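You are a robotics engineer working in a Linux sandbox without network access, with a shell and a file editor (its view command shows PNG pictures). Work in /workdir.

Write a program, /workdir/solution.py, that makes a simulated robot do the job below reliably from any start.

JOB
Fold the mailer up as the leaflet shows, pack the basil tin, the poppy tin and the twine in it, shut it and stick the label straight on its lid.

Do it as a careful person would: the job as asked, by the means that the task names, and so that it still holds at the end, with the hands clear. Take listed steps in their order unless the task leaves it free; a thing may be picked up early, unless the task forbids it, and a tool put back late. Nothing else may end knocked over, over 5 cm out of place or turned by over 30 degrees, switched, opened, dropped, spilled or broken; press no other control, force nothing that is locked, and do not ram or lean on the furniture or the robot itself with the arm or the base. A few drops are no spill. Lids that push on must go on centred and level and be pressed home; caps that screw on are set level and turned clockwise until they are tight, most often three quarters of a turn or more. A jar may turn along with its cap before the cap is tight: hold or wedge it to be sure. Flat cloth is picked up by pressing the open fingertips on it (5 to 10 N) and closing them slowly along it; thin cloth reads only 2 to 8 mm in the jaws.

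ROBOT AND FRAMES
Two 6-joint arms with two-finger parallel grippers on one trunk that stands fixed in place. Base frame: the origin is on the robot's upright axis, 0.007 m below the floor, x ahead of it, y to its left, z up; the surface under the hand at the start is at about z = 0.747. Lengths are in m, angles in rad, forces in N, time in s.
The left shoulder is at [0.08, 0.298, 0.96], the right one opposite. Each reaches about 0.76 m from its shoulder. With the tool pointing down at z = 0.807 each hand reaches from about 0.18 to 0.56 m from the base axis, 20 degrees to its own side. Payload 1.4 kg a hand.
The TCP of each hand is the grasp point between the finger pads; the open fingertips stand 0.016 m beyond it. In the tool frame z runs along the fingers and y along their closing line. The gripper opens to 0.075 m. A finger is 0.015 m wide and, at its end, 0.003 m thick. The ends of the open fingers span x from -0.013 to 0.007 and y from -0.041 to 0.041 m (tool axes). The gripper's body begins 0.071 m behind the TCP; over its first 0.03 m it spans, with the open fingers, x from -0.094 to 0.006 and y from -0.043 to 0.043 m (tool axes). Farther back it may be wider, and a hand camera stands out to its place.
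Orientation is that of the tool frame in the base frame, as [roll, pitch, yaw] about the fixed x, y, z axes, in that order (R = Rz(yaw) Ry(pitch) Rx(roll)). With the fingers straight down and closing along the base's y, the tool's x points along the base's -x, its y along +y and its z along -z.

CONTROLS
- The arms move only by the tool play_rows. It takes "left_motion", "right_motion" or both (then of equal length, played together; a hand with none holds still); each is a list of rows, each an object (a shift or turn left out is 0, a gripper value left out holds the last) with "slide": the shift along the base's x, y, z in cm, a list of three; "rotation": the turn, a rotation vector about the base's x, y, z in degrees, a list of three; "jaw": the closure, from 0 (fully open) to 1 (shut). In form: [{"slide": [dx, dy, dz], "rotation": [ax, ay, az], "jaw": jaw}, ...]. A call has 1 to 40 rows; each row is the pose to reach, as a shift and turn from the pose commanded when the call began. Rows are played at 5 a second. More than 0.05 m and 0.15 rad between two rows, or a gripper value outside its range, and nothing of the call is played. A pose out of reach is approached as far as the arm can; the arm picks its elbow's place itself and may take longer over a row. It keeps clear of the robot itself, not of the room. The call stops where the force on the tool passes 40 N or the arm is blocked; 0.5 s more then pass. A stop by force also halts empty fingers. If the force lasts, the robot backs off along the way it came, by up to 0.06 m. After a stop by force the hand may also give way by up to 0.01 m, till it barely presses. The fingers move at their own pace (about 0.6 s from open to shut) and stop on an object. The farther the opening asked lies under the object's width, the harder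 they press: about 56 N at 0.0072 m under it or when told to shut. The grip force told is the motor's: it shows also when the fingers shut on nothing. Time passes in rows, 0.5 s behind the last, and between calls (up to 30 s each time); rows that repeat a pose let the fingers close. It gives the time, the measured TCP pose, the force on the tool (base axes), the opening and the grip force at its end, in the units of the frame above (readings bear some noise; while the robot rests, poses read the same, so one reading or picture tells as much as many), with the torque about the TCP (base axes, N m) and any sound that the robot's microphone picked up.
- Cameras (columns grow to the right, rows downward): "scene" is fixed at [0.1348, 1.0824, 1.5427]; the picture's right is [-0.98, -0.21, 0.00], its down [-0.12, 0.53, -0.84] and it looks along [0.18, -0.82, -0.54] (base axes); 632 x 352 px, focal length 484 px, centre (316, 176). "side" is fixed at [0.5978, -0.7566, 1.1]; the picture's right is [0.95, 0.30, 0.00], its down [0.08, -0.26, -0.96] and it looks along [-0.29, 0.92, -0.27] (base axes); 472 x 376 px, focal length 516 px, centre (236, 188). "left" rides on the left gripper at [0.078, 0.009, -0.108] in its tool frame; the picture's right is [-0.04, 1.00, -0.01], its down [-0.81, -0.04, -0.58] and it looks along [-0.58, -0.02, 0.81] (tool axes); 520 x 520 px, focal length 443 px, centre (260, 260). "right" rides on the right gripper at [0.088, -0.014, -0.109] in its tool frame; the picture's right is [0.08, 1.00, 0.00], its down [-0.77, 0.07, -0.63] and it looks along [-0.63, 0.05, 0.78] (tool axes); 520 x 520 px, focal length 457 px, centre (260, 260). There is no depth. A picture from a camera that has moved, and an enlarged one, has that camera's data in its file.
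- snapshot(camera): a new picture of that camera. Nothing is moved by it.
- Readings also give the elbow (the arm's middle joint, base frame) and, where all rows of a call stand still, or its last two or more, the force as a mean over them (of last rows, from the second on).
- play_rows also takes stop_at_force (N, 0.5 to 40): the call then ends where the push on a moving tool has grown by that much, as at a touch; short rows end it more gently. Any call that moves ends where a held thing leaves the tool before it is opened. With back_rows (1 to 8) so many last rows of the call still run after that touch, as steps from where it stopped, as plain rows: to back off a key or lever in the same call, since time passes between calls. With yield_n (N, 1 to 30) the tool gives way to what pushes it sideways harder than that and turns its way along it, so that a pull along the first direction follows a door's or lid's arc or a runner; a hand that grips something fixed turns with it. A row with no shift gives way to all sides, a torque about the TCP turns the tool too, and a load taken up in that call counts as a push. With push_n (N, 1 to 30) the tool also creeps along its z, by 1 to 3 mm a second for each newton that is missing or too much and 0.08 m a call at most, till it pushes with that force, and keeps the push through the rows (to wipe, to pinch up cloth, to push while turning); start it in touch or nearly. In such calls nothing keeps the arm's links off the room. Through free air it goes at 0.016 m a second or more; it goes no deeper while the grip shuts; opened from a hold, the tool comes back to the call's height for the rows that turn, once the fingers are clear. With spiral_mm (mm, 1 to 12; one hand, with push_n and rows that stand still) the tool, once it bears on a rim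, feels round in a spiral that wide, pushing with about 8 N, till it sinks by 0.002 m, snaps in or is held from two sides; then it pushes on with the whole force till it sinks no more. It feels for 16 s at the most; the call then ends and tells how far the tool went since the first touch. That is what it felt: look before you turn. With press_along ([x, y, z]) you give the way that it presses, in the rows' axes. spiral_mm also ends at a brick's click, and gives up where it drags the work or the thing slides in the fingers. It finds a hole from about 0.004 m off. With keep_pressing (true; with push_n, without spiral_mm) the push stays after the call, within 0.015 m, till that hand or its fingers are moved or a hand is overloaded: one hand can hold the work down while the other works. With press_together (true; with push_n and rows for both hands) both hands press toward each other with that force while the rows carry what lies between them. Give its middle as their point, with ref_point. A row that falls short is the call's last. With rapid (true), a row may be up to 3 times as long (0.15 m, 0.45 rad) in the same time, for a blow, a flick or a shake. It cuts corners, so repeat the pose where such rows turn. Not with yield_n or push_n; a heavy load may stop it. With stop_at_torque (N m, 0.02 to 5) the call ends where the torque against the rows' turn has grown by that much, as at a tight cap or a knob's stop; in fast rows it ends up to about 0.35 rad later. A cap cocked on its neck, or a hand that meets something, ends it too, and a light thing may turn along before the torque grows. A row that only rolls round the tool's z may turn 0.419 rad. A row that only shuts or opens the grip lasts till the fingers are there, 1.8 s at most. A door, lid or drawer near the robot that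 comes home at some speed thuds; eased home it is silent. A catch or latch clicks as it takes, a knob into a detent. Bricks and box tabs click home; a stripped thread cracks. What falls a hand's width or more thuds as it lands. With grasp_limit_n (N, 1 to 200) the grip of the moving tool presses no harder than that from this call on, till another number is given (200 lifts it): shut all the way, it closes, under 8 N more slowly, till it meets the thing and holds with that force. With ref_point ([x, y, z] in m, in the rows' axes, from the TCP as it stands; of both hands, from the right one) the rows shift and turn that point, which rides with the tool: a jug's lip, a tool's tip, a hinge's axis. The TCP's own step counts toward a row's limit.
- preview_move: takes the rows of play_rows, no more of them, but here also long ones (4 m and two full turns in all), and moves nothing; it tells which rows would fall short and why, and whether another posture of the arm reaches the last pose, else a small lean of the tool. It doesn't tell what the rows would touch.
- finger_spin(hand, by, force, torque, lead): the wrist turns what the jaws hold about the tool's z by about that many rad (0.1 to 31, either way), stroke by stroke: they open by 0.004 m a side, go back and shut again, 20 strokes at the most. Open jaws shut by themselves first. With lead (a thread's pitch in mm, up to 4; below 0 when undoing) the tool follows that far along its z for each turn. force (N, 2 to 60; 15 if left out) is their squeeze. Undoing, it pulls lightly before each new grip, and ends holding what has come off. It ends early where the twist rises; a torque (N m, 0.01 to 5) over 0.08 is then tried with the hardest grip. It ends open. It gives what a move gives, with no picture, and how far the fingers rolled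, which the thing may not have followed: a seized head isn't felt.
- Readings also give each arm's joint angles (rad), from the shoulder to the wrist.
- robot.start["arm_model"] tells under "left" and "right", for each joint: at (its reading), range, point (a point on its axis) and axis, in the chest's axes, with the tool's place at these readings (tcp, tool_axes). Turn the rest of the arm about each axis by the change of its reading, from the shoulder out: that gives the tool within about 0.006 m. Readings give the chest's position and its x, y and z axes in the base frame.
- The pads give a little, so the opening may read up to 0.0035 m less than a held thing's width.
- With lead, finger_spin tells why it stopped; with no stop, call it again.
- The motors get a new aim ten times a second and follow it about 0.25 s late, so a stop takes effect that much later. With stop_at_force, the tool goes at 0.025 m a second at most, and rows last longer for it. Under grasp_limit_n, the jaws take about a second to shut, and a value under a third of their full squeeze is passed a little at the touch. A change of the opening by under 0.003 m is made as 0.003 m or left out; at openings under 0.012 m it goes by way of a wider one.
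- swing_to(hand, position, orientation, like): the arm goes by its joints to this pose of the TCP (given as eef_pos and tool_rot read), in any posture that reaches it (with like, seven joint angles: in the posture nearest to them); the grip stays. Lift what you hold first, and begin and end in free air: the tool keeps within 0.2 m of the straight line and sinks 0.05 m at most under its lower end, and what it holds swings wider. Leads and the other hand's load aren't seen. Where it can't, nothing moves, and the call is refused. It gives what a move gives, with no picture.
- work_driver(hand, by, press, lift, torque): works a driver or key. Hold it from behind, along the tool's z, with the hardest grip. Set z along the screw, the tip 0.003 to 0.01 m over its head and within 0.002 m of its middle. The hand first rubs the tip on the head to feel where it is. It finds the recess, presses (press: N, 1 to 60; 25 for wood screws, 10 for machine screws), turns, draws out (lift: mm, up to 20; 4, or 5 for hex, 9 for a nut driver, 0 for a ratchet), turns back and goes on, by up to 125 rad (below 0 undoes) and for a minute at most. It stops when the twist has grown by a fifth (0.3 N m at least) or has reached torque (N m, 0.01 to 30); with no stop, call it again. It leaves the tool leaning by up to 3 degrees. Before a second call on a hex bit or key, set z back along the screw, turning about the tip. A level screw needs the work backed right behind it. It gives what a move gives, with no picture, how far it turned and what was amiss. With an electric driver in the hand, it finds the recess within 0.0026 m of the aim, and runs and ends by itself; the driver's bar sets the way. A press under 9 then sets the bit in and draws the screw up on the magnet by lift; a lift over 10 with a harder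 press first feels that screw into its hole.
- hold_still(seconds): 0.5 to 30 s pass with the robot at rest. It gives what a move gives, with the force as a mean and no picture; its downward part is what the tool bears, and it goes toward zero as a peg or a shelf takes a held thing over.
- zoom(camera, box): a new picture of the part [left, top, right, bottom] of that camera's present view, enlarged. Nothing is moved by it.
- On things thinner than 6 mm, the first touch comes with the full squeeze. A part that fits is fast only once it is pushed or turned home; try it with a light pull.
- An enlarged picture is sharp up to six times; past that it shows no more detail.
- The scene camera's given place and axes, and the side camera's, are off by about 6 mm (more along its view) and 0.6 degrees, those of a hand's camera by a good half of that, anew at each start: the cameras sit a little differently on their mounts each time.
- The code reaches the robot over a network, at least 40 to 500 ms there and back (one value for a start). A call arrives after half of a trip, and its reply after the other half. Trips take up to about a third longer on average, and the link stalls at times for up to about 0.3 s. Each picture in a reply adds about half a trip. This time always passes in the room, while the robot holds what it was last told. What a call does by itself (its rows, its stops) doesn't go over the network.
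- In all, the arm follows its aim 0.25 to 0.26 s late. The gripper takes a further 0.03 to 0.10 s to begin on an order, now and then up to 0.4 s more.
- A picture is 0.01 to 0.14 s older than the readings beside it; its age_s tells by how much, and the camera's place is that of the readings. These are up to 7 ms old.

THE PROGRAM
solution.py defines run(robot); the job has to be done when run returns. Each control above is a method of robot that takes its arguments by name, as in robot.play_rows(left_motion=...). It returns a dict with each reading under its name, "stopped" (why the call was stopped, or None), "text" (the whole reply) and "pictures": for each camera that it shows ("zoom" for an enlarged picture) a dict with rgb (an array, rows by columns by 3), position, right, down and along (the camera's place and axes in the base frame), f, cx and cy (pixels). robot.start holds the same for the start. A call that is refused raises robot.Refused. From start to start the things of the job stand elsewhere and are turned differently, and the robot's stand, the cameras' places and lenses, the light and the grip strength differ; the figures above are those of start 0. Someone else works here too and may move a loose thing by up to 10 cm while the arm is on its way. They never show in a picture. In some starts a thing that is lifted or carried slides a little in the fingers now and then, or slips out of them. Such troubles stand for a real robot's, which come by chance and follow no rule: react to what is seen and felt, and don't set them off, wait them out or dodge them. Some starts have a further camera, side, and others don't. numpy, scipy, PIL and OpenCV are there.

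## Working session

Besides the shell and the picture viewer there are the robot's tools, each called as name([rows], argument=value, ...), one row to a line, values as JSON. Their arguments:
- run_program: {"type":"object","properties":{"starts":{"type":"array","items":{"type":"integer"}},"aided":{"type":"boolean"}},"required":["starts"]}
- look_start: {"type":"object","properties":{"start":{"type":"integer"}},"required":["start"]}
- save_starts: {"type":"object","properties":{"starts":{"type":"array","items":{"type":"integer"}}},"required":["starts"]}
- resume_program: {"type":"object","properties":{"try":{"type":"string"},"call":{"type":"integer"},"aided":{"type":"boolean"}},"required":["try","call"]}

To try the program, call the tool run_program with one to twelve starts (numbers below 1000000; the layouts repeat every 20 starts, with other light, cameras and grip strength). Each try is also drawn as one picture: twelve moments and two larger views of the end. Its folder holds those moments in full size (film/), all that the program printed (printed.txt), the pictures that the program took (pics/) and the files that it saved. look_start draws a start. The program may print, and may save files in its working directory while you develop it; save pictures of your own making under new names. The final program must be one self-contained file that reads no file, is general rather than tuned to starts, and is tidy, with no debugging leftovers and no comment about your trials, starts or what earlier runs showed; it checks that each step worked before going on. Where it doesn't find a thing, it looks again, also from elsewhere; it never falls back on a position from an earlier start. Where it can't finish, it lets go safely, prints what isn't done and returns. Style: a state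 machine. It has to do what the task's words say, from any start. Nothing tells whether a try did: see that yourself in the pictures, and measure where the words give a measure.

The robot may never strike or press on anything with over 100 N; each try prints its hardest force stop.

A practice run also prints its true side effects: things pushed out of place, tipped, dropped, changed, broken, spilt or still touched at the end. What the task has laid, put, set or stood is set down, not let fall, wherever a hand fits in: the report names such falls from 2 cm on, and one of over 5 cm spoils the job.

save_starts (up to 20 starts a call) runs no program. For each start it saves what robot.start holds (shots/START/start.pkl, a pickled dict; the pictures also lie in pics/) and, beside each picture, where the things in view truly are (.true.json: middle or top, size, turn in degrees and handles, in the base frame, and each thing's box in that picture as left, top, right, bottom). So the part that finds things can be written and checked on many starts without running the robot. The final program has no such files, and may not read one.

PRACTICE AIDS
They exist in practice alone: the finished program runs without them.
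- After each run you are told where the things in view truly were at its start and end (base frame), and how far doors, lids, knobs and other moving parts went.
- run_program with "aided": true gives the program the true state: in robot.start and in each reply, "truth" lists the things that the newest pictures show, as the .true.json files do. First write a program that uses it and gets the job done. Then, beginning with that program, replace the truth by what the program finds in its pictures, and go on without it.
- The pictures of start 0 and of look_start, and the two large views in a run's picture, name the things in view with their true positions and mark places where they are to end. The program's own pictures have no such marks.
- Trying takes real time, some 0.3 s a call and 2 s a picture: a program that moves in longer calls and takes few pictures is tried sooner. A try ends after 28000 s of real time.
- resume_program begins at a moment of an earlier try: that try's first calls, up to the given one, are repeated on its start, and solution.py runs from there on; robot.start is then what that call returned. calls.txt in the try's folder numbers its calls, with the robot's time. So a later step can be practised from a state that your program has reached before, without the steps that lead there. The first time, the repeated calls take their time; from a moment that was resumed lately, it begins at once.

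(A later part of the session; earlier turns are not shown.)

run_program(starts=[100,103,104,105,107,109,111,112,113,116,118,119], aided=true)

```text
start 100: the program ran to its end; ended at 1680 s after 841 calls; force stops 0; side effects: none; picture: runs/076_start100/film.png
truly, at the start (base frame, m): mailer middle [0.306, 0.013, 0.749], turned -95.0 degrees; basil tin middle [0.525, 0.293, 0.756], turned -100.0 degrees; mailer inside top [0.31, 0.013, 0.75], turned -95.0 degrees; poppy tin middle [0.252, 0.364, 0.756], turned 78.0 degrees; twine middle [0.325, 0.318, 0.757], turned 119.0 degrees; label middle [0.506, -0.265, 0.822], turned -91.0 degrees; mailer front wall middle [0.225, 0.02, 0.749], turned to -0.0 degrees (shut 90.0, open 0.0); mailer right outer wall middle [0.296, -0.117, 0.749], turned to -0.0 degrees (shut 90.0, open 0.0); mailer right front ear middle [0.217, -0.103, 0.749], turned to -0.0 degrees (shut 90.0, open 0.0); mailer left inner wall middle [0.322, 0.205, 0.749], turned to 0.0 degrees (shut 90.0, open 0.0); mailer right wall top middle [0.294, -0.148, 0.749], turned to 0.0 degrees (shut 90.0, open 0.0); mailer left wall top middle [0.319, 0.175, 0.749], turned to 0.0 degrees (shut 90.0, open 0.0); mailer back wall middle [0.388, 0.007, 0.749], turned to -0.0 degrees (shut 90.0, open 0.0); mailer right back ear middle [0.376, -0.116, 0.749], turned to 0.0 degrees (shut 90.0, open 0.0); mailer right inner wall middle [0.291, -0.178, 0.749], turned to 0.0 degrees (shut 90.0, open 0.0); mailer left outer wall middle [0.317, 0.144, 0.749], turned to -0.0 degrees (shut 90.0, open 0.0)
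truly, at the end (base frame, m): mailer middle [0.353, -0.005, 0.749], turned -92.0 degrees; basil tin middle [0.359, -0.052, 0.759], turned -117.0 degrees; mailer inside top [0.357, -0.005, 0.75], turned -92.0 degrees; poppy tin middle [0.363, 0.042, 0.759], turned 137.0 degrees; twine middle [0.331, -0.003, 0.76], turned 116.0 degrees; label middle [0.352, -0.025, 0.803], turned -92.0 degrees; mailer left wall top middle [0.356, 0.096, 0.804], turned to 80.9 degrees (shut 90.0, open 0.0); mailer left front ear middle [0.325, 0.096, 0.775], turned to 89.5 degrees (shut 90.0, open 0.0); mailer left outer wall middle [0.356, 0.099, 0.776], turned to 89.6 degrees (shut 90.0, open 0.0); mailer left lid wing middle [0.356, 0.083, 0.782], turned to 103.2 degrees (shut 90.0, open 0.0); mailer left inner wall middle [0.356, 0.092, 0.778], turned to 98.2 degrees (shut 90.0, open 0.0); mailer left back ear middle [0.386, 0.095, 0.774], turned to 89.5 degrees (shut 90.0, open 0.0); mailer front wall middle [0.298, -0.003, 0.776], turned to 89.4 degrees (shut 90.0, open 0.0); mailer lid middle [0.353, -0.005, 0.801], turned to 91.5 degrees (shut 90.0, open 0.0); mailer tuck flap middle [0.301, -0.003, 0.775], turned to 88.0 degrees (shut 90.0, open 0.0); mailer back wall middle [0.406, -0.006, 0.776], turned to 91.0 degrees (shut 90.0, open 0.0)
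truly, parts that move: mailer front wall turns from 90 (shut) to 0 (open) degrees: -0 at the start, -0 to 160.3 on the way, 89.4 at the end; mailer right outer wall turns from 90 (shut) to 0 (open) degrees: -0 at the start, -0 to 90.5 on the way, 89.6 at the end; mailer right front ear turns from 90 (shut) to 0 (open) degrees: -0 at the start, -75.7 to 146.8 on the way, 89.5 at the end; mailer left inner wall turns from 90 (shut) to 0 (open) degrees: 0 at the start, 0 to 105.5 on the way, 98.2 at the end; mailer right wall top turns from 90 (shut) to 0 (open) degrees: 0 at the start, -0.3 to 99 on the way, 80.3 at the end; mailer left wall top turns from 90 (shut) to 0 (open) degrees: 0 at the start, 0 to 91 on the way, 80.9 at the end; mailer back wall turns from 90 (shut) to 0 (open) degrees: -0 at the start, -0 to 91.4 on the way, 91 at the end; mailer right back ear turns from 90 (shut) to 0 (open) degrees: 0 at the start, -3.3 to 149.6 on the way, 89.5 at the end
The label lies 2 mm and 0 degrees from its place.
label at [ -0.1 -20.4  54.4] -0.2
FIND CLEAR2 SQUARE LIFT2 FRONT2 BACK RIGHT_EARS LEFT_EARS LEFT_SIDE2 RIGHT_SIDE2 BASIL POPPY TWINE WING FLAP SHUT LABEL RUB

start 103: the program ran to its end; ended at 1707 s after 776 calls; force stops 0; side effects: none; picture: runs/076_start103/film.png
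truly, at the start (base frame, m): mailer middle [0.465, -0.16, 0.736], turned -87.0 degrees; basil tin middle [0.578, 0.253, 0.744], turned -86.0 degrees; mailer inside top [0.469, -0.16, 0.737], turned -87.0 degrees; poppy tin middle [0.679, 0.151, 0.744], turned 71.0 degrees; twine middle [0.607, 0.117, 0.745], turned -59.0 degrees; label middle [0.678, -0.401, 0.809], turned -87.0 degrees; mailer front wall middle [0.384, -0.165, 0.736], turned to -0.0 degrees (shut 90.0, open 0.0); mailer right front ear middle [0.393, -0.288, 0.736], turned to -0.0 degrees (shut 90.0, open 0.0); mailer left front ear middle [0.378, -0.042, 0.736], turned to -0.0 degrees (shut 90.0, open 0.0); mailer right outer wall middle [0.473, -0.291, 0.736], turned to -0.0 degrees (shut 90.0, open 0.0); mailer right wall top middle [0.475, -0.322, 0.736], turned to 0.0 degrees (shut 90.0, open 0.0); mailer left outer wall middle [0.458, -0.03, 0.736], turned to -0.0 degrees (shut 90.0, open 0.0); mailer back wall middle [0.547, -0.155, 0.736], turned to -0.0 degrees (shut 90.0, open 0.0); mailer right inner wall middle [0.477, -0.352, 0.736], turned to 0.0 degrees (shut 90.0, open 0.0); mailer left wall top middle [0.456, 0.001, 0.736], turned to 0.0 degrees (shut 90.0, open 0.0); mailer right back ear middle [0.553, -0.279, 0.736], turned to 0.0 degrees (shut 90.0, open 0.0)
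truly, at the end (base frame, m): mailer middle [0.378, -0.008, 0.736], turned -91.0 degrees; mailer inside top [0.382, -0.008, 0.737], turned -91.0 degrees; poppy tin middle [0.382, 0.045, 0.747], turned 71.0 degrees; twine middle [0.348, -0.004, 0.748], turned -59.0 degrees; label middle [0.381, -0.03, 0.801], turned -91.0 degrees; mailer right wall top middle [0.376, -0.108, 0.791], turned to 82.0 degrees (shut 90.0, open 0.0); mailer right front ear middle [0.346, -0.108, 0.762], turned to 89.5 degrees (shut 90.0, open 0.0); mailer right lid wing middle [0.375, -0.1, 0.779], turned to 89.8 degrees (shut 90.0, open 0.0); mailer right outer wall middle [0.376, -0.112, 0.764], turned to 89.5 degrees (shut 90.0, open 0.0); mailer right inner wall middle [0.377, -0.105, 0.765], turned to 97.2 degrees (shut 90.0, open 0.0); mailer right back ear middle [0.407, -0.109, 0.762], turned to 89.5 degrees (shut 90.0, open 0.0)
truly, parts that move: mailer front wall turns from 90 (shut) to 0 (open) degrees: -0 at the start, -0 to 161.2 on the way, 89.5 at the end; mailer right front ear turns from 90 (shut) to 0 (open) degrees: -0 at the start, -78.9 to 142.3 on the way, 89.5 at the end; mailer left front ear turns from 90 (shut) to 0 (open) degrees: -0 at the start, -78.9 to 147.2 on the way, 89.5 at the end; mailer right outer wall turns from 90 (shut) to 0 (open) degrees: -0 at the start, -0.1 to 90.4 on the way, 89.5 at the end; mailer right wall top turns from 90 (shut) to 0 (open) degrees: 0 at the start, -0.3 to 99.4 on the way, 82 at the end; mailer left outer wall turns from 90 (shut) to 0 (open) degrees: -0 at the start, -0.1 to 91.1 on the way, 89.6 at the end; mailer back wall turns from 90 (shut) to 0 (open) degrees: -0 at the start, -0 to 91.4 on the way, 90.1 at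 the end; mailer right inner wall turns from 90 (shut) to 0 (open) degrees: 0 at the start, 0 to 103.3 on the way, 97.2 at the end
The label lies 4 mm and 1 degrees from its place.
label at [  3.3 -21.7  65.1] -0.1
FIND CLEAR3 SQUARE LIFT2 FRONT BACK RIGHT_EARS LEFT_EARS LEFT_SIDE2 RIGHT_SIDE BASIL POPPY TWINE WING FLAP SHUT LABEL RUB

start 104: the program ran to its end; ended at 1714 s after 749 calls; force stops 0; side effects: none; picture: runs/076_start104/film.png
truly, at the start (base frame, m): mailer middle [0.316, 0.078, 0.742], turned -110.0 degrees; basil tin middle [0.489, 0.293, 0.75], turned -170.0 degrees; mailer inside top [0.32, 0.076, 0.743], turned -110.0 degrees; poppy tin middle [0.461, 0.413, 0.75], turned -127.0 degrees; twine middle [0.321, 0.371, 0.75], turned -172.0 degrees; label middle [0.594, -0.246, 0.815], turned -115.0 degrees; mailer right outer wall middle [0.271, -0.045, 0.742], turned to -0.0 degrees (shut 90.0, open 0.0); mailer right front ear middle [0.198, -0.011, 0.742], turned to -0.0 degrees (shut 90.0, open 0.0); mailer left inner wall middle [0.382, 0.258, 0.742], turned to 0.0 degrees (shut 90.0, open 0.0); mailer right wall top middle [0.26, -0.074, 0.742], turned to 0.0 degrees (shut 90.0, open 0.0); mailer front wall middle [0.24, 0.106, 0.742], turned to -0.0 degrees (shut 90.0, open 0.0); mailer left wall top middle [0.372, 0.23, 0.742], turned to 0.0 degrees (shut 90.0, open 0.0); mailer right back ear middle [0.349, -0.066, 0.742], turned to 0.0 degrees (shut 90.0, open 0.0); mailer right inner wall middle [0.25, -0.103, 0.742], turned to 0.0 degrees (shut 90.0, open 0.0); mailer left front ear middle [0.283, 0.221, 0.742], turned to -0.0 degrees (shut 90.0, open 0.0); mailer back wall middle [0.393, 0.05, 0.742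], turned to -0.0 degrees (shut 90.0, open 0.0)
truly, at the end (base frame, m): mailer middle [0.373, -0.011, 0.742], turned -90.0 degrees; basil tin middle [0.382, -0.056, 0.753], turned 173.0 degrees; mailer inside top [0.377, -0.011, 0.743], turned -90.0 degrees; poppy tin middle [0.381, 0.035, 0.753], turned -97.0 degrees; twine middle [0.351, -0.011, 0.753], turned -141.0 degrees; label middle [0.375, -0.033, 0.796], turned -90.0 degrees; mailer right wall top middle [0.373, -0.111, 0.797], turned to 80.7 degrees (shut 90.0, open 0.0); mailer right lid wing middle [0.374, -0.103, 0.774], turned to 89.1 degrees (shut 90.0, open 0.0); mailer right outer wall middle [0.373, -0.114, 0.769], turned to 89.6 degrees (shut 90.0, open 0.0); mailer right inner wall middle [0.373, -0.107, 0.771], turned to 98.5 degrees (shut 90.0, open 0.0); mailer right back ear middle [0.403, -0.111, 0.767], turned to 89.5 degrees (shut 90.0, open 0.0); mailer front wall middle [0.319, -0.011, 0.769], turned to 89.3 degrees (shut 90.0, open 0.0); mailer lid middle [0.373, -0.011, 0.794], turned to 91.5 degrees (shut 90.0, open 0.0); mailer tuck flap middle [0.322, -0.011, 0.768], turned to 88.0 degrees (shut 90.0, open 0.0); mailer back wall middle [0.426, -0.011, 0.769], turned to 91.0 degrees (shut 90.0, open 0.0); mailer left wall top middle [0.373, 0.089, 0.797], turned to 79.9 degrees (shut 90.0, open 0.0)
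truly, parts that move: mailer right outer wall turns from 90 (shut) to 0 (open) degrees: -0 at the start, -0 to 90.5 on the way, 89.6 at the end; mailer right front ear turns from 90 (shut) to 0 (open) degrees: -0 at the start, -76.1 to 143.9 on the way, 89.5 at the end; mailer left inner wall turns from 90 (shut) to 0 (open) degrees: 0 at the start, 0 to 100.8 on the way, 99.2 at the end; mailer right wall top turns from 90 (shut) to 0 (open) degrees: 0 at the start, -0.3 to 99.4 on the way, 80.7 at the end; mailer front wall turns from 90 (shut) to 0 (open) degrees: -0 at the start, -0 to 160.3 on the way, 89.3 at the end; mailer left wall top turns from 90 (shut) to 0 (open) degrees: 0 at the start, -0.1 to 99 on the way, 79.9 at the end; mailer right back ear turns from 90 (shut) to 0 (open) degrees: 0 at the start, -3.5 to 150.6 on the way, 89.5 at the end; mailer right inner wall turns from 90 (shut) to 0 (open) degrees: 0 at the start, 0 to 106 on the way, 98.5 at the end
Trouble in packing the poppy tin: the poppy tin has moved
The label lies 5 mm and 0 degrees from its place.
label at [  2.1 -22.2  54.5] -0.1
FIND CLEAR SQUARE LIFT2 FRONT BACK RIGHT_EARS LEFT_EARS LEFT_SIDE2 RIGHT_SIDE2 BASIL POPPY2 TWINE WING FLAP SHUT LABEL RUB

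start 105: the program ran to its end; ended at 1373 s after 683 calls; force stops 0; side effects: none; picture: runs/076_start105/film.png
truly, at the start (base frame, m): mailer middle [0.347, -0.016, 0.74], turned -98.0 degrees; basil tin middle [0.513, 0.257, 0.747], turned -92.0 degrees; mailer inside top [0.351, -0.017, 0.741], turned -98.0 degrees; poppy tin middle [0.556, 0.124, 0.747], turned -176.0 degrees; twine middle [0.555, 0.344, 0.748], turned -14.0 degrees; label middle [0.518, -0.299, 0.813], turned -118.0 degrees; mailer right outer wall middle [0.329, -0.146, 0.74], turned to -0.0 degrees (shut 90.0, open 0.0); mailer front wall middle [0.267, -0.005, 0.74], turned to -0.0 degrees (shut 90.0, open 0.0); mailer right front ear middle [0.251, -0.128, 0.74], turned to -0.0 degrees (shut 90.0, open 0.0); mailer right wall top middle [0.325, -0.177, 0.74], turned to 0.0 degrees (shut 90.0, open 0.0); mailer right back ear middle [0.409, -0.15, 0.74], turned to 0.0 degrees (shut 90.0, open 0.0); mailer back wall middle [0.428, -0.028, 0.74], turned to -0.0 degrees (shut 90.0, open 0.0); mailer right inner wall middle [0.32, -0.207, 0.74], turned to 0.0 degrees (shut 90.0, open 0.0); mailer right lid wing middle [0.492, -0.15, 0.74], turned to 0.0 degrees (shut 90.0, open 0.0); mailer lid middle [0.507, -0.039, 0.74], turned to -0.0 degrees (shut 90.0, open 0.0); mailer left outer wall middle [0.365, 0.113, 0.74], turned to -0.0 degrees (shut 90.0, open 0.0)
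truly, at the end (base frame, m): mailer middle [0.387, -0.005, 0.74], turned -87.0 degrees; basil tin middle [0.402, -0.052, 0.75], turned -61.0 degrees; mailer inside top [0.391, -0.004, 0.741], turned -87.0 degrees; poppy tin middle [0.396, 0.04, 0.75], turned 172.0 degrees; twine middle [0.366, -0.007, 0.751], turned -15.0 degrees; label middle [0.388, -0.026, 0.794], turned -87.0 degrees; label feeder middle [0.554, -0.318, 0.776], turned -118.0 degrees; mailer right wall top middle [0.392, -0.105, 0.795], turned to 80.5 degrees (shut 90.0, open 0.0); mailer right front ear middle [0.362, -0.106, 0.766], turned to 89.5 degrees (shut 90.0, open 0.0); mailer right outer wall middle [0.392, -0.108, 0.767], turned to 89.6 degrees (shut 90.0, open 0.0); mailer right inner wall middle [0.392, -0.101, 0.769], turned to 98.7 degrees (shut 90.0, open 0.0); mailer right lid wing middle [0.392, -0.097, 0.772], turned to 88.9 degrees (shut 90.0, open 0.0); mailer right back ear middle [0.422, -0.103, 0.765], turned to 89.5 degrees (shut 90.0, open 0.0)
truly, parts that move: mailer right outer wall turns from 90 (shut) to 0 (open) degrees: -0 at the start, -0 to 90.4 on the way, 89.6 at the end; mailer front wall turns from 90 (shut) to 0 (open) degrees: -0 at the start, -0 to 160.9 on the way, 89.4 at the end; mailer right front ear turns from 90 (shut) to 0 (open) degrees: -0 at the start, -77.6 to 146.1 on the way, 89.5 at the end; mailer right wall top turns from 90 (shut) to 0 (open) degrees: 0 at the start, -0.3 to 98.5 on the way, 80.5 at the end; mailer right back ear turns from 90 (shut) to 0 (open) degrees: 0 at the start, -3.3 to 153.1 on the way, 89.5 at the end; mailer back wall turns from 90 (shut) to 0 (open) degrees: -0 at the start, -0 to 91.4 on the way, 91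 at the end; mailer right inner wall turns from 90 (shut) to 0 (open) degrees: 0 at the start, 0 to 105.8 on the way, 98.7 at the end; mailer right lid wing turns from 90 (shut) to 0 (open) degrees: 0 at the start, 0 to 168.6 on the way, 88.9 at the end
The label lies 4 mm and 0 degrees from its place.
label at [ -0.1 -21.3  54.4] 0.1
FIND CLEAR2 SQUARE LIFT2 FRONT BACK RIGHT_EARS LEFT_EARS LEFT_SIDE RIGHT_SIDE BASIL POPPY TWINE WING FLAP SHUT LABEL RUB

start 107: the program ran to its end; ended at 1650 s after 770 calls; force stops 0; side effects: none; picture: runs/076_start107/film.png
truly, at the start (base frame, m): mailer middle [0.33, -0.185, 0.741], turned -111.0 degrees; basil tin middle [0.343, 0.053, 0.749], turned 91.0 degrees; mailer inside top [0.334, -0.186, 0.743], turned -111.0 degrees; poppy tin middle [0.516, 0.036, 0.749], turned 156.0 degrees; twine middle [0.598, 0.068, 0.75], turned -89.0 degrees; label middle [0.463, -0.467, 0.815], turned -70.0 degrees; mailer right outer wall middle [0.284, -0.307, 0.741], turned to -0.0 degrees (shut 90.0, open 0.0); mailer back wall middle [0.407, -0.213, 0.741], turned to -0.0 degrees (shut 90.0, open 0.0); mailer front wall middle [0.254, -0.156, 0.741], turned to -0.0 degrees (shut 90.0, open 0.0); mailer right back ear middle [0.362, -0.329, 0.741], turned to 0.0 degrees (shut 90.0, open 0.0); mailer right front ear middle [0.212, -0.272, 0.741], turned to -0.0 degrees (shut 90.0, open 0.0); mailer right wall top middle [0.274, -0.336, 0.741], turned to 0.0 degrees (shut 90.0, open 0.0); mailer right inner wall middle [0.263, -0.365, 0.741], turned to 0.0 degrees (shut 90.0, open 0.0); mailer lid middle [0.482, -0.241, 0.741], turned to -0.0 degrees (shut 90.0, open 0.0); mailer right lid wing middle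 [0.443, -0.347, 0.741], turned to 0.0 degrees (shut 90.0, open 0.0); mailer left outer wall middle [0.376, -0.062, 0.741], turned to -0.0 degrees (shut 90.0, open 0.0)
truly, at the end (base frame, m): mailer middle [0.391, -0.02, 0.741], turned -90.0 degrees; basil tin middle [0.402, -0.066, 0.752], turned 117.0 degrees; mailer inside top [0.395, -0.02, 0.743], turned -90.0 degrees; poppy tin middle [0.402, 0.025, 0.752], turned 156.0 degrees; twine middle [0.368, -0.019, 0.753], turned -86.0 degrees; label middle [0.391, -0.042, 0.796], turned -90.0 degrees; mailer right wall top middle [0.391, -0.12, 0.797], turned to 82.2 degrees (shut 90.0, open 0.0); mailer right front ear middle [0.36, -0.12, 0.768], turned to 89.5 degrees (shut 90.0, open 0.0); mailer right lid wing middle [0.391, -0.113, 0.774], turned to 88.9 degrees (shut 90.0, open 0.0); mailer right outer wall middle [0.391, -0.124, 0.769], turned to 89.5 degrees (shut 90.0, open 0.0); mailer right inner wall middle [0.391, -0.117, 0.77], turned to 97.0 degrees (shut 90.0, open 0.0); mailer front wall middle [0.337, -0.02, 0.769], turned to 89.4 degrees (shut 90.0, open 0.0); mailer tuck flap middle [0.34, -0.02, 0.768], turned to 88.0 degrees (shut 90.0, open 0.0); mailer lid middle [0.392, -0.02, 0.794], turned to 91.5 degrees (shut 90.0, open 0.0); mailer right back ear middle [0.42, -0.12, 0.767], turned to 89.5 degrees (shut 90.0, open 0.0); mailer back wall middle [0.445, -0.02, 0.769], turned to 91.0 degrees (shut 90.0, open 0.0)
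truly, parts that move: mailer right outer wall turns from 90 (shut) to 0 (open) degrees: -0 at the start, -0.1 to 90.5 on the way, 89.5 at the end; mailer back wall turns from 90 (shut) to 0 (open) degrees: -0 at the start, -0 to 91.4 on the way, 91 at the end; mailer front wall turns from 90 (shut) to 0 (open) degrees: -0 at the start, -0 to 161.2 on the way, 89.4 at the end; mailer right back ear turns from 90 (shut) to 0 (open) degrees: 0 at the start, -3.2 to 152.3 on the way, 89.5 at the end; mailer right front ear turns from 90 (shut) to 0 (open) degrees: -0 at the start, -78.9 to 146.1 on the way, 89.5 at the end; mailer right wall top turns from 90 (shut) to 0 (open) degrees: 0 at the start, -0.3 to 99.4 on the way, 82.2 at the end; mailer right inner wall turns from 90 (shut) to 0 (open) degrees: 0 at the start, 0 to 108.9 on the way, 97 at the end; mailer lid turns from 90 (shut) to 0 (open) degrees: -0 at the start, -2.7 to 91.5 on the way, 91.5 at the end
Trouble in packing the twine: the twine has moved
The label lies 3 mm and 0 degrees from its place.
label at [ -0.1 -21.9  54.6] 0.3
FIND CLEAR3 SQUARE LIFT2 FRONT BACK RIGHT_EARS LEFT_EARS LEFT_SIDE RIGHT_SIDE BASIL POPPY TWINE2 WING FLAP SHUT LABEL RUB

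start 109: the program ran to its end; ended at 1804 s after 875 calls; force stops 0; side effects: none; picture: runs/076_start109/film.png
truly, at the start (base frame, m): mailer middle [0.257, 0.149, 0.744], turned -94.0 degrees; basil tin middle [0.422, 0.43, 0.751], turned -14.0 degrees; mailer inside top [0.261, 0.149, 0.745], turned -94.0 degrees; poppy tin middle [0.454, 0.338, 0.751], turned 88.0 degrees; twine middle [0.303, 0.493, 0.752], turned -102.0 degrees; label middle [0.492, -0.186, 0.817], turned -101.0 degrees; mailer right outer wall middle [0.247, 0.018, 0.744], turned to -0.0 degrees (shut 90.0, open 0.0); mailer left inner wall middle [0.27, 0.341, 0.744], turned to 0.0 degrees (shut 90.0, open 0.0); mailer right wall top middle [0.245, -0.013, 0.744], turned to 0.0 degrees (shut 90.0, open 0.0); mailer left wall top middle [0.268, 0.31, 0.744], turned to 0.0 degrees (shut 90.0, open 0.0); mailer right back ear middle [0.328, 0.02, 0.744], turned to 0.0 degrees (shut 90.0, open 0.0); mailer right inner wall middle [0.243, -0.043, 0.744], turned to 0.0 degrees (shut 90.0, open 0.0); mailer left outer wall middle [0.266, 0.28, 0.744], turned to -0.0 degrees (shut 90.0, open 0.0); mailer left front ear middle [0.185, 0.278, 0.744], turned to -0.0 degrees (shut 90.0, open 0.0); mailer right front ear middle [0.168, 0.031, 0.744], turned to -0.0 degrees (shut 90.0, open 0.0); mailer back wall middle [0.338, 0.143, 0.744], turned to -0.0 degrees (shut 90.0, open 0.0)
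truly, at the end (base frame, m): mailer middle [0.365, 0.029, 0.744], turned -89.0 degrees; basil tin middle [0.376, -0.017, 0.754], turned -16.0 degrees; mailer inside top [0.369, 0.029, 0.745], turned -89.0 degrees; poppy tin middle [0.379, 0.074, 0.754], turned 119.0 degrees; twine middle [0.347, 0.028, 0.755], turned -102.0 degrees; label middle [0.369, 0.013, 0.798], turned -90.0 degrees; mailer left wall top middle [0.364, 0.13, 0.799], turned to 80.5 degrees (shut 90.0, open 0.0); mailer left front ear middle [0.334, 0.129, 0.77], turned to 89.5 degrees (shut 90.0, open 0.0); mailer left outer wall middle [0.364, 0.133, 0.771], turned to 89.6 degrees (shut 90.0, open 0.0); mailer left inner wall middle [0.364, 0.126, 0.773], turned to 98.7 degrees (shut 90.0, open 0.0); mailer left lid wing middle [0.365, 0.117, 0.777], turned to 103.2 degrees (shut 90.0, open 0.0); mailer left back ear middle [0.394, 0.13, 0.769], turned to 89.5 degrees (shut 90.0, open 0.0); mailer right wall top middle [0.367, -0.071, 0.799], turned to 80.6 degrees (shut 90.0, open 0.0); mailer right front ear middle [0.336, -0.071, 0.77], turned to 89.5 degrees (shut 90.0, open 0.0); label feeder middle [0.531, -0.194, 0.78], turned -101.0 degrees; mailer right outer wall middle [0.367, -0.074, 0.771], turned to 89.6 degrees (shut 90.0, open 0.0)
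truly, parts that move: mailer right outer wall turns from 90 (shut) to 0 (open) degrees: -0 at the start, -0 to 90.5 on the way, 89.6 at the end; mailer left inner wall turns from 90 (shut) to 0 (open) degrees: 0 at the start, 0 to 110.9 on the way, 98.7 at the end; mailer right wall top turns from 90 (shut) to 0 (open) degrees: 0 at the start, -0.3 to 99 on the way, 80.6 at the end; mailer left wall top turns from 90 (shut) to 0 (open) degrees: 0 at the start, -0.1 to 94.5 on the way, 80.5 at the end; mailer right back ear turns from 90 (shut) to 0 (open) degrees: 0 at the start, -3.6 to 155.2 on the way, 89.5 at the end; mailer right inner wall turns from 90 (shut) to 0 (open) degrees: 0 at the start, 0 to 106.2 on the way, 98.6 at the end; mailer left outer wall turns from 90 (shut) to 0 (open) degrees: -0 at the start, -0.2 to 92.3 on the way, 89.6 at the end; mailer left front ear turns from 90 (shut) to 0 (open) degrees: -0 at the start, -73.9 to 150 on the way, 89.5 at the end
Trouble in finding the things: a move ended early: out of reach
The label lies 3 mm and 1 degrees from its place.
label at [  3.3 -16.5  54.5] -0.8
FIND2 CLEAR2 SQUARE LIFT2 FRONT BACK RIGHT_EARS LEFT_EARS LEFT_SIDE3 RIGHT_SIDE2 BASIL POPPY TWINE WING FLAP SHUT LABEL RUB

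start 111: the program ran to its end; ended at 1500 s after 743 calls; force stops 0; side effects: none; picture: runs/076_start111/film.png
truly, at the start (base frame, m): mailer middle [0.361, -0.058, 0.743], turned -74.0 degrees; basil tin middle [0.692, 0.145, 0.751], turned -6.0 degrees; mailer inside top [0.365, -0.057, 0.744], turned -74.0 degrees; poppy tin middle [0.63, 0.215, 0.751], turned 133.0 degrees; twine middle [0.678, 0.316, 0.751], turned 63.0 degrees; label middle [0.569, -0.436, 0.816], turned -69.0 degrees; mailer front wall middle [0.283, -0.081, 0.743], turned to -0.0 degrees (shut 90.0, open 0.0); mailer left front ear middle [0.249, 0.038, 0.743], turned to -0.0 degrees (shut 90.0, open 0.0); mailer right front ear middle [0.319, -0.199, 0.743], turned to -0.0 degrees (shut 90.0, open 0.0); mailer left outer wall middle [0.324, 0.067, 0.743], turned to -0.0 degrees (shut 90.0, open 0.0); mailer right outer wall middle [0.398, -0.184, 0.743], turned to -0.0 degrees (shut 90.0, open 0.0); mailer left wall top middle [0.315, 0.097, 0.743], turned to 0.0 degrees (shut 90.0, open 0.0); mailer back wall middle [0.439, -0.035, 0.743], turned to -0.0 degrees (shut 90.0, open 0.0); mailer left inner wall middle [0.307, 0.126, 0.743], turned to 0.0 degrees (shut 90.0, open 0.0); mailer right wall top middle [0.406, -0.214, 0.743], turned to 0.0 degrees (shut 90.0, open 0.0); mailer left back ear middle [0.403, 0.083, 0.743], turned to 0.0 degrees (shut 90.0, open 0.0)
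truly, at the end (base frame, m): mailer middle [0.379, -0.015, 0.743], turned -85.0 degrees; basil tin middle [0.393, -0.055, 0.754], turned -5.0 degrees; mailer inside top [0.383, -0.015, 0.744], turned -85.0 degrees; poppy tin middle [0.391, 0.031, 0.754], turned 138.0 degrees; twine middle [0.357, -0.015, 0.754], turned 68.0 degrees; label middle [0.384, -0.036, 0.798], turned -84.0 degrees; mailer right wall top middle [0.388, -0.115, 0.799], turned to 80.6 degrees (shut 90.0, open 0.0); mailer right front ear middle [0.357, -0.118, 0.769], turned to 89.5 degrees (shut 90.0, open 0.0); mailer right outer wall middle [0.388, -0.118, 0.771], turned to 89.6 degrees (shut 90.0, open 0.0); mailer right inner wall middle [0.388, -0.111, 0.772], turned to 98.6 degrees (shut 90.0, open 0.0); mailer right lid wing middle [0.388, -0.107, 0.776], turned to 89.7 degrees (shut 90.0, open 0.0); mailer right back ear middle [0.418, -0.112, 0.769], turned to 89.5 degrees (shut 90.0, open 0.0); label feeder middle [0.607, -0.422, 0.779], turned -69.0 degrees
truly, parts that move: mailer front wall turns from 90 (shut) to 0 (open) degrees: -0 at the start, -0 to 161.2 on the way, 89.4 at the end; mailer left front ear turns from 90 (shut) to 0 (open) degrees: -0 at the start, -78.6 to 151.6 on the way, 89.5 at the end; mailer right front ear turns from 90 (shut) to 0 (open) degrees: -0 at the start, -78.6 to 144.8 on the way, 89.5 at the end; mailer left outer wall turns from 90 (shut) to 0 (open) degrees: -0 at the start, -0.1 to 91.8 on the way, 89.5 at the end; mailer right outer wall turns from 90 (shut) to 0 (open) degrees: -0 at the start, -0.1 to 90.5 on the way, 89.6 at the end; mailer left wall top turns from 90 (shut) to 0 (open) degrees: 0 at the start, -0.1 to 97.7 on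 the way, 93.5 at the end; mailer back wall turns from 90 (shut) to 0 (open) degrees: -0 at the start, -0 to 91.4 on the way, 91.1 at the end; mailer left inner wall turns from 90 (shut) to 0 (open) degrees: 0 at the start, 0 to 108.7 on the way, 85.8 at the end
The label lies 4 mm and 0 degrees from its place.
label at [  3.2 -21.3  54.9] 0.8
FIND CLEAR2 SQUARE LIFT2 FRONT BACK RIGHT_EARS LEFT_EARS LEFT_SIDE RIGHT_SIDE BASIL POPPY TWINE2 WING FLAP SHUT LABEL RUB

start 112: the program ran to its end; ended at 2115 s after 844 calls; force stops 0; side effects: none; picture: runs/076_start112/film.png
truly, at the start (base frame, m): mailer middle [0.28, -0.038, 0.741], turned -94.0 degrees; basil tin middle [0.48, 0.193, 0.748], turned -18.0 degrees; mailer inside top [0.284, -0.038, 0.742], turned -94.0 degrees; poppy tin middle [0.599, 0.181, 0.748], turned -43.0 degrees; twine middle [0.672, 0.34, 0.749], turned -25.0 degrees; label middle [0.513, -0.249, 0.814], turned -114.0 degrees; mailer right back ear middle [0.351, -0.167, 0.741], turned to 0.0 degrees (shut 90.0, open 0.0); mailer right outer wall middle [0.27, -0.169, 0.741], turned to -0.0 degrees (shut 90.0, open 0.0); mailer back wall middle [0.361, -0.044, 0.741], turned to -0.0 degrees (shut 90.0, open 0.0); mailer left inner wall middle [0.293, 0.154, 0.741], turned to 0.0 degrees (shut 90.0, open 0.0); mailer right wall top middle [0.268, -0.199, 0.741], turned to 0.0 degrees (shut 90.0, open 0.0); mailer left wall top middle [0.291, 0.123, 0.741], turned to 0.0 degrees (shut 90.0, open 0.0); mailer left back ear middle [0.369, 0.079, 0.741], turned to 0.0 degrees (shut 90.0, open 0.0); mailer right lid wing middle [0.434, -0.161, 0.741], turned to 0.0 degrees (shut 90.0, open 0.0); mailer right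 inner wall middle [0.266, -0.23, 0.741], turned to 0.0 degrees (shut 90.0, open 0.0); mailer right front ear middle [0.191, -0.156, 0.741], turned to -0.0 degrees (shut 90.0, open 0.0)
truly, at the end (base frame, m): mailer middle [0.372, -0.017, 0.741], turned -90.0 degrees; basil tin middle [0.381, -0.061, 0.751], turned -33.0 degrees; mailer inside top [0.376, -0.017, 0.742], turned -90.0 degrees; poppy tin middle [0.384, 0.024, 0.751], turned -43.0 degrees; twine middle [0.346, -0.017, 0.752], turned -21.0 degrees; label middle [0.379, -0.038, 0.795], turned -89.0 degrees; mailer left wall top middle [0.372, 0.083, 0.796], turned to 79.7 degrees (shut 90.0, open 0.0); mailer left front ear middle [0.341, 0.083, 0.767], turned to 89.5 degrees (shut 90.0, open 0.0); mailer left outer wall middle [0.372, 0.087, 0.768], turned to 89.6 degrees (shut 90.0, open 0.0); mailer left inner wall middle [0.372, 0.079, 0.77], turned to 99.5 degrees (shut 90.0, open 0.0); mailer left lid wing middle [0.373, 0.07, 0.774], turned to 103.2 degrees (shut 90.0, open 0.0); mailer left back ear middle [0.402, 0.083, 0.766], turned to 89.5 degrees (shut 90.0, open 0.0); mailer front wall middle [0.318, -0.017, 0.768], turned to 89.4 degrees (shut 90.0, open 0.0); mailer lid middle [0.373, -0.017, 0.793], turned to 91.5 degrees (shut 90.0, open 0.0); mailer tuck flap middle [0.321, -0.017, 0.767], turned to 88.0 degrees (shut 90.0, open 0.0); mailer back wall middle [0.426, -0.017, 0.768], turned to 91.0 degrees (shut 90.0, open 0.0)
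truly, parts that move: mailer right back ear turns from 90 (shut) to 0 (open) degrees: 0 at the start, -4.1 to 154.2 on the way, 89.5 at the end; mailer right outer wall turns from 90 (shut) to 0 (open) degrees: -0 at the start, -0 to 90.5 on the way, 89.6 at the end; mailer back wall turns from 90 (shut) to 0 (open) degrees: -0 at the start, -0 to 91.4 on the way, 91 at the end; mailer left inner wall turns from 90 (shut) to 0 (open) degrees: 0 at the start, 0 to 111.1 on the way, 99.5 at the end; mailer right wall top turns from 90 (shut) to 0 (open) degrees: 0 at the start, -0.3 to 99.1 on the way, 81.4 at the end; mailer left wall top turns from 90 (shut) to 0 (open) degrees: 0 at the start, -0.1 to 98.7 on the way, 79.7 at the end; mailer left back ear turns from 90 (shut) to 0 (open) degrees: 0 at the start, -4 to 157.2 on the way, 89.5 at the end; mailer right lid wing turns from 90 (shut) to 0 (open) degrees: 0 at the start, 0 to 167.3 on the way, 88.9 at the end
The label lies 2 mm and 0 degrees from its place.
label at [  6.6 -20.9  54.4] 0.9
FIND CLEAR2 SQUARE LIFT2 FRONT BACK RIGHT_EARS LEFT_EARS LEFT_SIDE4 RIGHT_SIDE2 BASIL POPPY TWINE2 WING FLAP SHUT LABEL RUB

start 113: the program did not end by itself; ended at 36437 s after 42996 calls; force stops 0; side effects: none; picture: runs/076_start113/film.png
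truly, at the start (base frame, m): mailer middle [0.29, -0.156, 0.741], turned -113.0 degrees; basil tin middle [0.364, 0.215, 0.748], turned 39.0 degrees; mailer inside top [0.293, -0.157, 0.742], turned -113.0 degrees; poppy tin middle [0.584, 0.275, 0.748], turned 104.0 degrees; twine middle [0.55, 0.153, 0.75], turned 116.0 degrees; label middle [0.545, -0.483, 0.814], turned -95.0 degrees; mailer back wall middle [0.364, -0.188, 0.741], turned to -0.0 degrees (shut 90.0, open 0.0); mailer lid middle [0.438, -0.22, 0.741], turned to -0.0 degrees (shut 90.0, open 0.0); mailer right back ear middle [0.314, -0.301, 0.741], turned to 0.0 degrees (shut 90.0, open 0.0); mailer right lid wing middle [0.394, -0.323, 0.741], turned to 0.0 degrees (shut 90.0, open 0.0); mailer tuck flap middle [0.508, -0.25, 0.741], turned to -0.0 degrees (shut 90.0, open 0.0); mailer left lid wing middle [0.483, -0.118, 0.741], turned to 0.0 degrees (shut 90.0, open 0.0); mailer left back ear middle [0.412, -0.074, 0.741], turned to 0.0 degrees (shut 90.0, open 0.0); mailer right outer wall middle [0.237, -0.276, 0.741], turned to -0.0 degrees (shut 90.0, open 0.0); mailer right wall top middle [0.225, -0.304, 0.741], turned to 0.0 degrees (shut 90.0, open 0.0); mailer left outer wall middle [0.342, -0.036, 0.741], turned to -0.0 degrees (shut 90.0, open 0.0)
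truly, at the end (base frame, m): mailer middle [0.29, -0.156, 0.741], turned -113.0 degrees; basil tin middle [0.364, 0.215, 0.748], turned 39.0 degrees; mailer inside top [0.293, -0.157, 0.742], turned -113.0 degrees; poppy tin middle [0.584, 0.275, 0.748], turned 104.0 degrees; twine middle [0.55, 0.153, 0.75], turned 116.0 degrees; label middle [0.545, -0.483, 0.814], turned -95.0 degrees; mailer right front ear middle [0.167, -0.237, 0.741], turned to -0.0 degrees (shut 90.0, open 0.0); mailer right outer wall middle [0.237, -0.276, 0.741], turned to -0.0 degrees (shut 90.0, open 0.0); mailer right wall top middle [0.225, -0.304, 0.741], turned to 0.0 degrees (shut 90.0, open 0.0); mailer right inner wall middle [0.213, -0.332, 0.741], turned to 0.0 degrees (shut 90.0, open 0.0); mailer front wall middle [0.215, -0.124, 0.741], turned to -0.0 degrees (shut 90.0, open 0.0); mailer right back ear middle [0.314, -0.301, 0.741], turned to 0.0 degrees (shut 90.0, open 0.0); mailer back wall middle [0.364, -0.188, 0.741], turned to -0.0 degrees (shut 90.0, open 0.0); mailer right lid wing middle [0.394, -0.323, 0.741], turned to 0.0 degrees (shut 90.0, open 0.0); mailer lid middle [0.438, -0.22, 0.741], turned to -0.0 degrees (shut 90.0, open 0.0); mailer left front ear middle [0.265, -0.011, 0.741], turned to -0.0 degrees (shut 90.0, open 0.0)
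truly, parts that move: mailer back wall turns from 90 (shut) to 0 (open) degrees: -0 at the start, -0 to -0 on the way, -0 at the end; mailer lid turns from 90 (shut) to 0 (open) degrees: -0 at the start, -0 to -0 on the way, -0 at the end; mailer right back ear turns from 90 (shut) to 0 (open) degrees: 0 at the start, 0 to 0 on the way, 0 at the end; mailer right lid wing turns from 90 (shut) to 0 (open) degrees: 0 at the start, 0 to 0 on the way, 0 at the end; mailer tuck flap turns from 90 (shut) to 0 (open) degrees: -0 at the start, -0 to -0 on the way, -0 at the end; mailer left lid wing turns from 90 (shut) to 0 (open) degrees: 0 at the start, 0 to 0 on the way, 0 at the end; mailer left back ear turns from 90 (shut) to 0 (open) degrees: 0 at the start, 0 to 0 on the way, 0 at the end; mailer right outer wall turns from 90 (shut) to 0 (open) degrees: -0 at the start, -0 to -0 on the way, -0 at the end

start 116: the program ran to its end; ended at 1284 s after 629 calls; force stops 0; side effects: none; picture: runs/076_start116/film.png
truly, at the start (base frame, m): mailer middle [0.346, 0.18, 0.742], turned -94.0 degrees; basil tin middle [0.514, 0.418, 0.749], turned -172.0 degrees; mailer inside top [0.35, 0.18, 0.743], turned -94.0 degrees; poppy tin middle [0.342, 0.429, 0.749], turned -162.0 degrees; twine middle [0.35, 0.486, 0.751], turned -178.0 degrees; label middle [0.477, -0.143, 0.816], turned -106.0 degrees; mailer right front ear middle [0.257, 0.063, 0.742], turned to -0.0 degrees (shut 90.0, open 0.0); mailer right wall top middle [0.334, 0.019, 0.742], turned to 0.0 degrees (shut 90.0, open 0.0); mailer right inner wall middle [0.332, -0.011, 0.742], turned to 0.0 degrees (shut 90.0, open 0.0); mailer right outer wall middle [0.336,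 0.05, 0.742], turned to -0.0 degrees (shut 90.0, open 0.0); mailer right back ear middle [0.417, 0.051, 0.742], turned to 0.0 degrees (shut 90.0, open 0.0); mailer front wall middle [0.265, 0.186, 0.742], turned to -0.0 degrees (shut 90.0, open 0.0); mailer left front ear middle [0.275, 0.309, 0.742], turned to -0.0 degrees (shut 90.0, open 0.0); mailer left outer wall middle [0.355, 0.311, 0.742], turned to -0.0 degrees (shut 90.0, open 0.0); mailer left wall top middle [0.358, 0.342, 0.742], turned to 0.0 degrees (shut 90.0, open 0.0); mailer back wall middle [0.427, 0.174, 0.742], turned to -0.0 degrees (shut 90.0, open 0.0)
truly, at the end (base frame, m): mailer middle [0.4, 0.111, 0.742], turned -90.0 degrees; basil tin middle [0.412, 0.063, 0.752], turned 158.0 degrees; mailer inside top [0.404, 0.111, 0.743], turned -90.0 degrees; poppy tin middle [0.411, 0.151, 0.752], turned 123.0 degrees; twine middle [0.38, 0.108, 0.754], turned -171.0 degrees; label middle [0.477, -0.143, 0.816], turned -106.0 degrees; label feeder middle [0.516, -0.154, 0.778], turned -106.0 degrees
truly, parts that move: mailer right front ear turns from 90 (shut) to 0 (open) degrees: -0 at the start, -70.8 to 146.5 on the way, 89.5 at the end; mailer right wall top turns from 90 (shut) to 0 (open) degrees: 0 at the start, -0.3 to 99.4 on the way, 81.1 at the end; mailer right inner wall turns from 90 (shut) to 0 (open) degrees: 0 at the start, -0.1 to 109.5 on the way, 98 at the end; mailer right outer wall turns from 90 (shut) to 0 (open) degrees: -0 at the start, -0.1 to 90.4 on the way, 89.6 at the end; mailer right back ear turns from 90 (shut) to 0 (open) degrees: 0 at the start, -3.1 to 153 on the way, 89.5 at the end; mailer front wall turns from 90 (shut) to 0 (open) degrees: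 -0 at the start, -0 to 159.1 on the way, 89.5 at the end; mailer left front ear turns from 90 (shut) to 0 (open) degrees: -0 at the start, -70.8 to 153.8 on the way, 89.5 at the end; mailer left outer wall turns from 90 (shut) to 0 (open) degrees: -0 at the start, -0.1 to 92.3 on the way, 89.6 at the end
Not done: folding the lid's right wing in; folding the lid's left wing and its flap in; shutting the lid; sticking the label on; pressing the label down
label at [  77. -254.   74.] -16.0
FIND CLEAR3 SQUARE LIFT2 FRONT BACK RIGHT_EARS LEFT_EARS LEFT_SIDE RIGHT_SIDE BASIL POPPY TWINE WING2

start 118: the program ran to its end; ended at 1761 s after 860 calls; force stops 0; side effects: none; picture: runs/076_start118/film.png
truly, at the start (base frame, m): mailer middle [0.336, -0.006, 0.745], turned -105.0 degrees; basil tin middle [0.616, 0.107, 0.752], turned 25.0 degrees; mailer inside top [0.34, -0.007, 0.746], turned -105.0 degrees; poppy tin middle [0.483, 0.222, 0.752], turned 69.0 degrees; twine middle [0.652, 0.163, 0.753], turned -14.0 degrees; label middle [0.52, -0.342, 0.819], turned -91.0 degrees; mailer left inner wall middle [0.385, 0.179, 0.745], turned to 0.0 degrees (shut 90.0, open 0.0); mailer left wall top middle [0.377, 0.15, 0.745], turned to 0.0 degrees (shut 90.0, open 0.0); mailer left front ear middle [0.29, 0.133, 0.745], turned to -0.0 degrees (shut 90.0, open 0.0); mailer left outer wall middle [0.369, 0.12, 0.745], turned to -0.0 degrees (shut 90.0, open 0.0); mailer right outer wall middle [0.302, -0.133, 0.745], turned to -0.0 degrees (shut 90.0, open 0.0); mailer right wall top middle [0.295, -0.163, 0.745], turned to 0.0 degrees (shut 90.0, open 0.0); mailer left back ear middle [0.445, 0.093, 0.745], turned to 0.0 degrees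 (shut 90.0, open 0.0); mailer right inner wall middle [0.287, -0.192, 0.745], turned to 0.0 degrees (shut 90.0, open 0.0); mailer right back ear middle [0.382, -0.146, 0.745], turned to 0.0 degrees (shut 90.0, open 0.0); mailer right front ear middle [0.227, -0.105, 0.745], turned to -0.0 degrees (shut 90.0, open 0.0)
truly, at the end (base frame, m): mailer middle [0.375, -0.018, 0.745], turned -88.0 degrees; basil tin middle [0.388, -0.063, 0.755], turned 42.0 degrees; mailer inside top [0.379, -0.018, 0.746], turned -88.0 degrees; poppy tin middle [0.386, 0.024, 0.755], turned 36.0 degrees; twine middle [0.351, -0.019, 0.756], turned -29.0 degrees; label middle [0.377, -0.035, 0.799], turned -87.0 degrees; mailer left wall top middle [0.372, 0.082, 0.801], turned to 79.8 degrees (shut 90.0, open 0.0); mailer left front ear middle [0.342, 0.081, 0.771], turned to 89.5 degrees (shut 90.0, open 0.0); mailer left outer wall middle [0.372, 0.085, 0.773], turned to 89.6 degrees (shut 90.0, open 0.0); mailer left inner wall middle [0.373, 0.078, 0.774], turned to 99.4 degrees (shut 90.0, open 0.0); mailer left lid wing middle [0.373, 0.069, 0.778], turned to 103.2 degrees (shut 90.0, open 0.0); mailer left back ear middle [0.402, 0.083, 0.771], turned to 89.5 degrees (shut 90.0, open 0.0)
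truly, parts that move: mailer left inner wall turns from 90 (shut) to 0 (open) degrees: 0 at the start, 0 to 110.5 on the way, 99.4 at the end; mailer left wall top turns from 90 (shut) to 0 (open) degrees: 0 at the start, -0.1 to 98 on the way, 79.8 at the end; mailer left front ear turns from 90 (shut) to 0 (open) degrees: -0 at the start, -75.8 to 152.6 on the way, 89.5 at the end; mailer left outer wall turns from 90 (shut) to 0 (open) degrees: -0 at the start, -0.1 to 91.9 on the way, 89.6 at the end; mailer right outer wall turns from 90 (shut) to 0 (open) degrees: -0 at the start, -0 to 90.5 on the way, 89.5 at the end; mailer right wall top turns from 90 (shut) to 0 (open) degrees: 0 at the start, -0.3 to 99.2 on the way, 93.4 at the end; mailer left back ear turns from 90 (shut) to 0 (open) degrees: 0 at the start, -3.4 to 155.9 on the way, 89.5 at the end; mailer right inner wall turns from 90 (shut) to 0 (open) degrees: 0 at the start, 0 to 110 on the way, 85.8 at the end
Trouble in making room beside the blank: the poppy tin has moved
The label lies 1 mm and 1 degrees from its place.
label at [  1.4 -16.8  53.9] 1.4
FIND CLEAR4 SQUARE LIFT2 FRONT BACK RIGHT_EARS LEFT_EARS LEFT_SIDE3 RIGHT_SIDE BASIL POPPY TWINE WING FLAP SHUT LABEL RUB

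start 119: the program ran to its end; ended at 1561 s after 782 calls; force stops 0; side effects: none; picture: runs/076_start119/film.png
truly, at the start (base frame, m): mailer middle [0.303, -0.035, 0.744], turned -81.0 degrees; basil tin middle [0.541, 0.153, 0.751], turned -123.0 degrees; mailer inside top [0.307, -0.035, 0.746], turned -81.0 degrees; poppy tin middle [0.426, 0.274, 0.751], turned -94.0 degrees; twine middle [0.466, 0.162, 0.753], turned 57.0 degrees; label middle [0.311, -0.448, 0.818], turned -65.0 degrees; mailer right outer wall middle [0.323, -0.165, 0.744], turned to -0.0 degrees (shut 90.0, open 0.0); mailer right wall top middle [0.327, -0.196, 0.744], turned to 0.0 degrees (shut 90.0, open 0.0); mailer right front ear middle [0.242, -0.17, 0.744], turned to -0.0 degrees (shut 90.0, open 0.0); mailer right back ear middle [0.401, -0.146, 0.744], turned to 0.0 degrees (shut 90.0, open 0.0); mailer right inner wall middle [0.332, -0.225, 0.744], turned to 0.0 degrees (shut 90.0, open 0.0); mailer front wall middle [0.223, -0.048, 0.744], turned to -0.0 degrees (shut 90.0, open 0.0); mailer back wall middle [0.384, -0.023, 0.744], turned to -0.0 degrees (shut 90.0, open 0.0); mailer right lid wing middle [0.48, -0.122, 0.744], turned to 0.0 degrees (shut 90.0, open 0.0); mailer lid middle [0.463, -0.011, 0.744], turned to -0.0 degrees (shut 90.0, open 0.0); mailer left outer wall middle [0.284, 0.094, 0.744], turned to -0.0 degrees (shut 90.0, open 0.0)
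truly, at the end (base frame, m): mailer middle [0.375, -0.02, 0.744], turned -91.0 degrees; basil tin middle [0.385, -0.069, 0.754], turned -125.0 degrees; mailer inside top [0.379, -0.02, 0.746], turned -91.0 degrees; poppy tin middle [0.387, 0.027, 0.754], turned -95.0 degrees; twine middle [0.358, -0.019, 0.756], turned -7.0 degrees; label middle [0.375, -0.038, 0.799], turned -91.0 degrees; mailer right wall top middle [0.373, -0.12, 0.8], turned to 80.6 degrees (shut 90.0, open 0.0); mailer right front ear middle [0.342, -0.119, 0.771], turned to 89.5 degrees (shut 90.0, open 0.0); mailer right lid wing middle [0.374, -0.112, 0.777], turned to 88.9 degrees (shut 90.0, open 0.0); mailer right outer wall middle [0.373, -0.123, 0.772], turned to 89.6 degrees (shut 90.0, open 0.0); mailer right inner wall middle [0.373, -0.116, 0.773], turned to 98.6 degrees (shut 90.0, open 0.0); mailer front wall middle [0.321, -0.019, 0.771], turned to 89.3 degrees (shut 90.0, open 0.0); mailer right back ear middle [0.403, -0.121, 0.77], turned to 89.5 degrees (shut 90.0, open 0.0); mailer lid middle [0.376, -0.02, 0.797], turned to 91.5 degrees (shut 90.0, open 0.0); mailer tuck flap middle [0.324, -0.019, 0.77], turned to 88.0 degrees (shut 90.0, open 0.0); mailer back wall middle [0.429, -0.021, 0.772], turned to 91.0 degrees (shut 90.0, open 0.0)
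truly, parts that move: mailer right outer wall turns from 90 (shut) to 0 (open) degrees: -0 at the start, -0 to 90.5 on the way, 89.6 at the end; mailer right wall top turns from 90 (shut) to 0 (open) degrees: 0 at the start, -0.3 to 99.3 on the way, 80.6 at the end; mailer right front ear turns from 90 (shut) to 0 (open) degrees: -0 at the start, -76.9 to 147.6 on the way, 89.5 at the end; mailer right back ear turns from 90 (shut) to 0 (open) degrees: 0 at the start, -3.4 to 153 on the way, 89.5 at the end; mailer right inner wall turns from 90 (shut) to 0 (open) degrees: 0 at the start, 0 to 110.2 on the way, 98.6 at the end; mailer front wall turns from 90 (shut) to 0 (open) degrees: -0 at the start, -0 to 160.7 on the way, 89.3 at the end; mailer back wall turns from 90 (shut) to 0 (open) degrees: -0 at the start, -0 to 91.4 on the way, 91 at the end; mailer right lid wing turns from 90 (shut) to 0 (open) degrees: 0 at the start, 0 to 166.7 on the way, 88.9 at the end
The label lies 2 mm and 0 degrees from its place.
label at [  0.1 -18.2  54.8] 0.3
FIND CLEAR3 SQUARE LIFT2 FRONT2 BACK RIGHT_EARS LEFT_EARS LEFT_SIDE RIGHT_SIDE2 BASIL POPPY TWINE WING FLAP SHUT LABEL RUB
```

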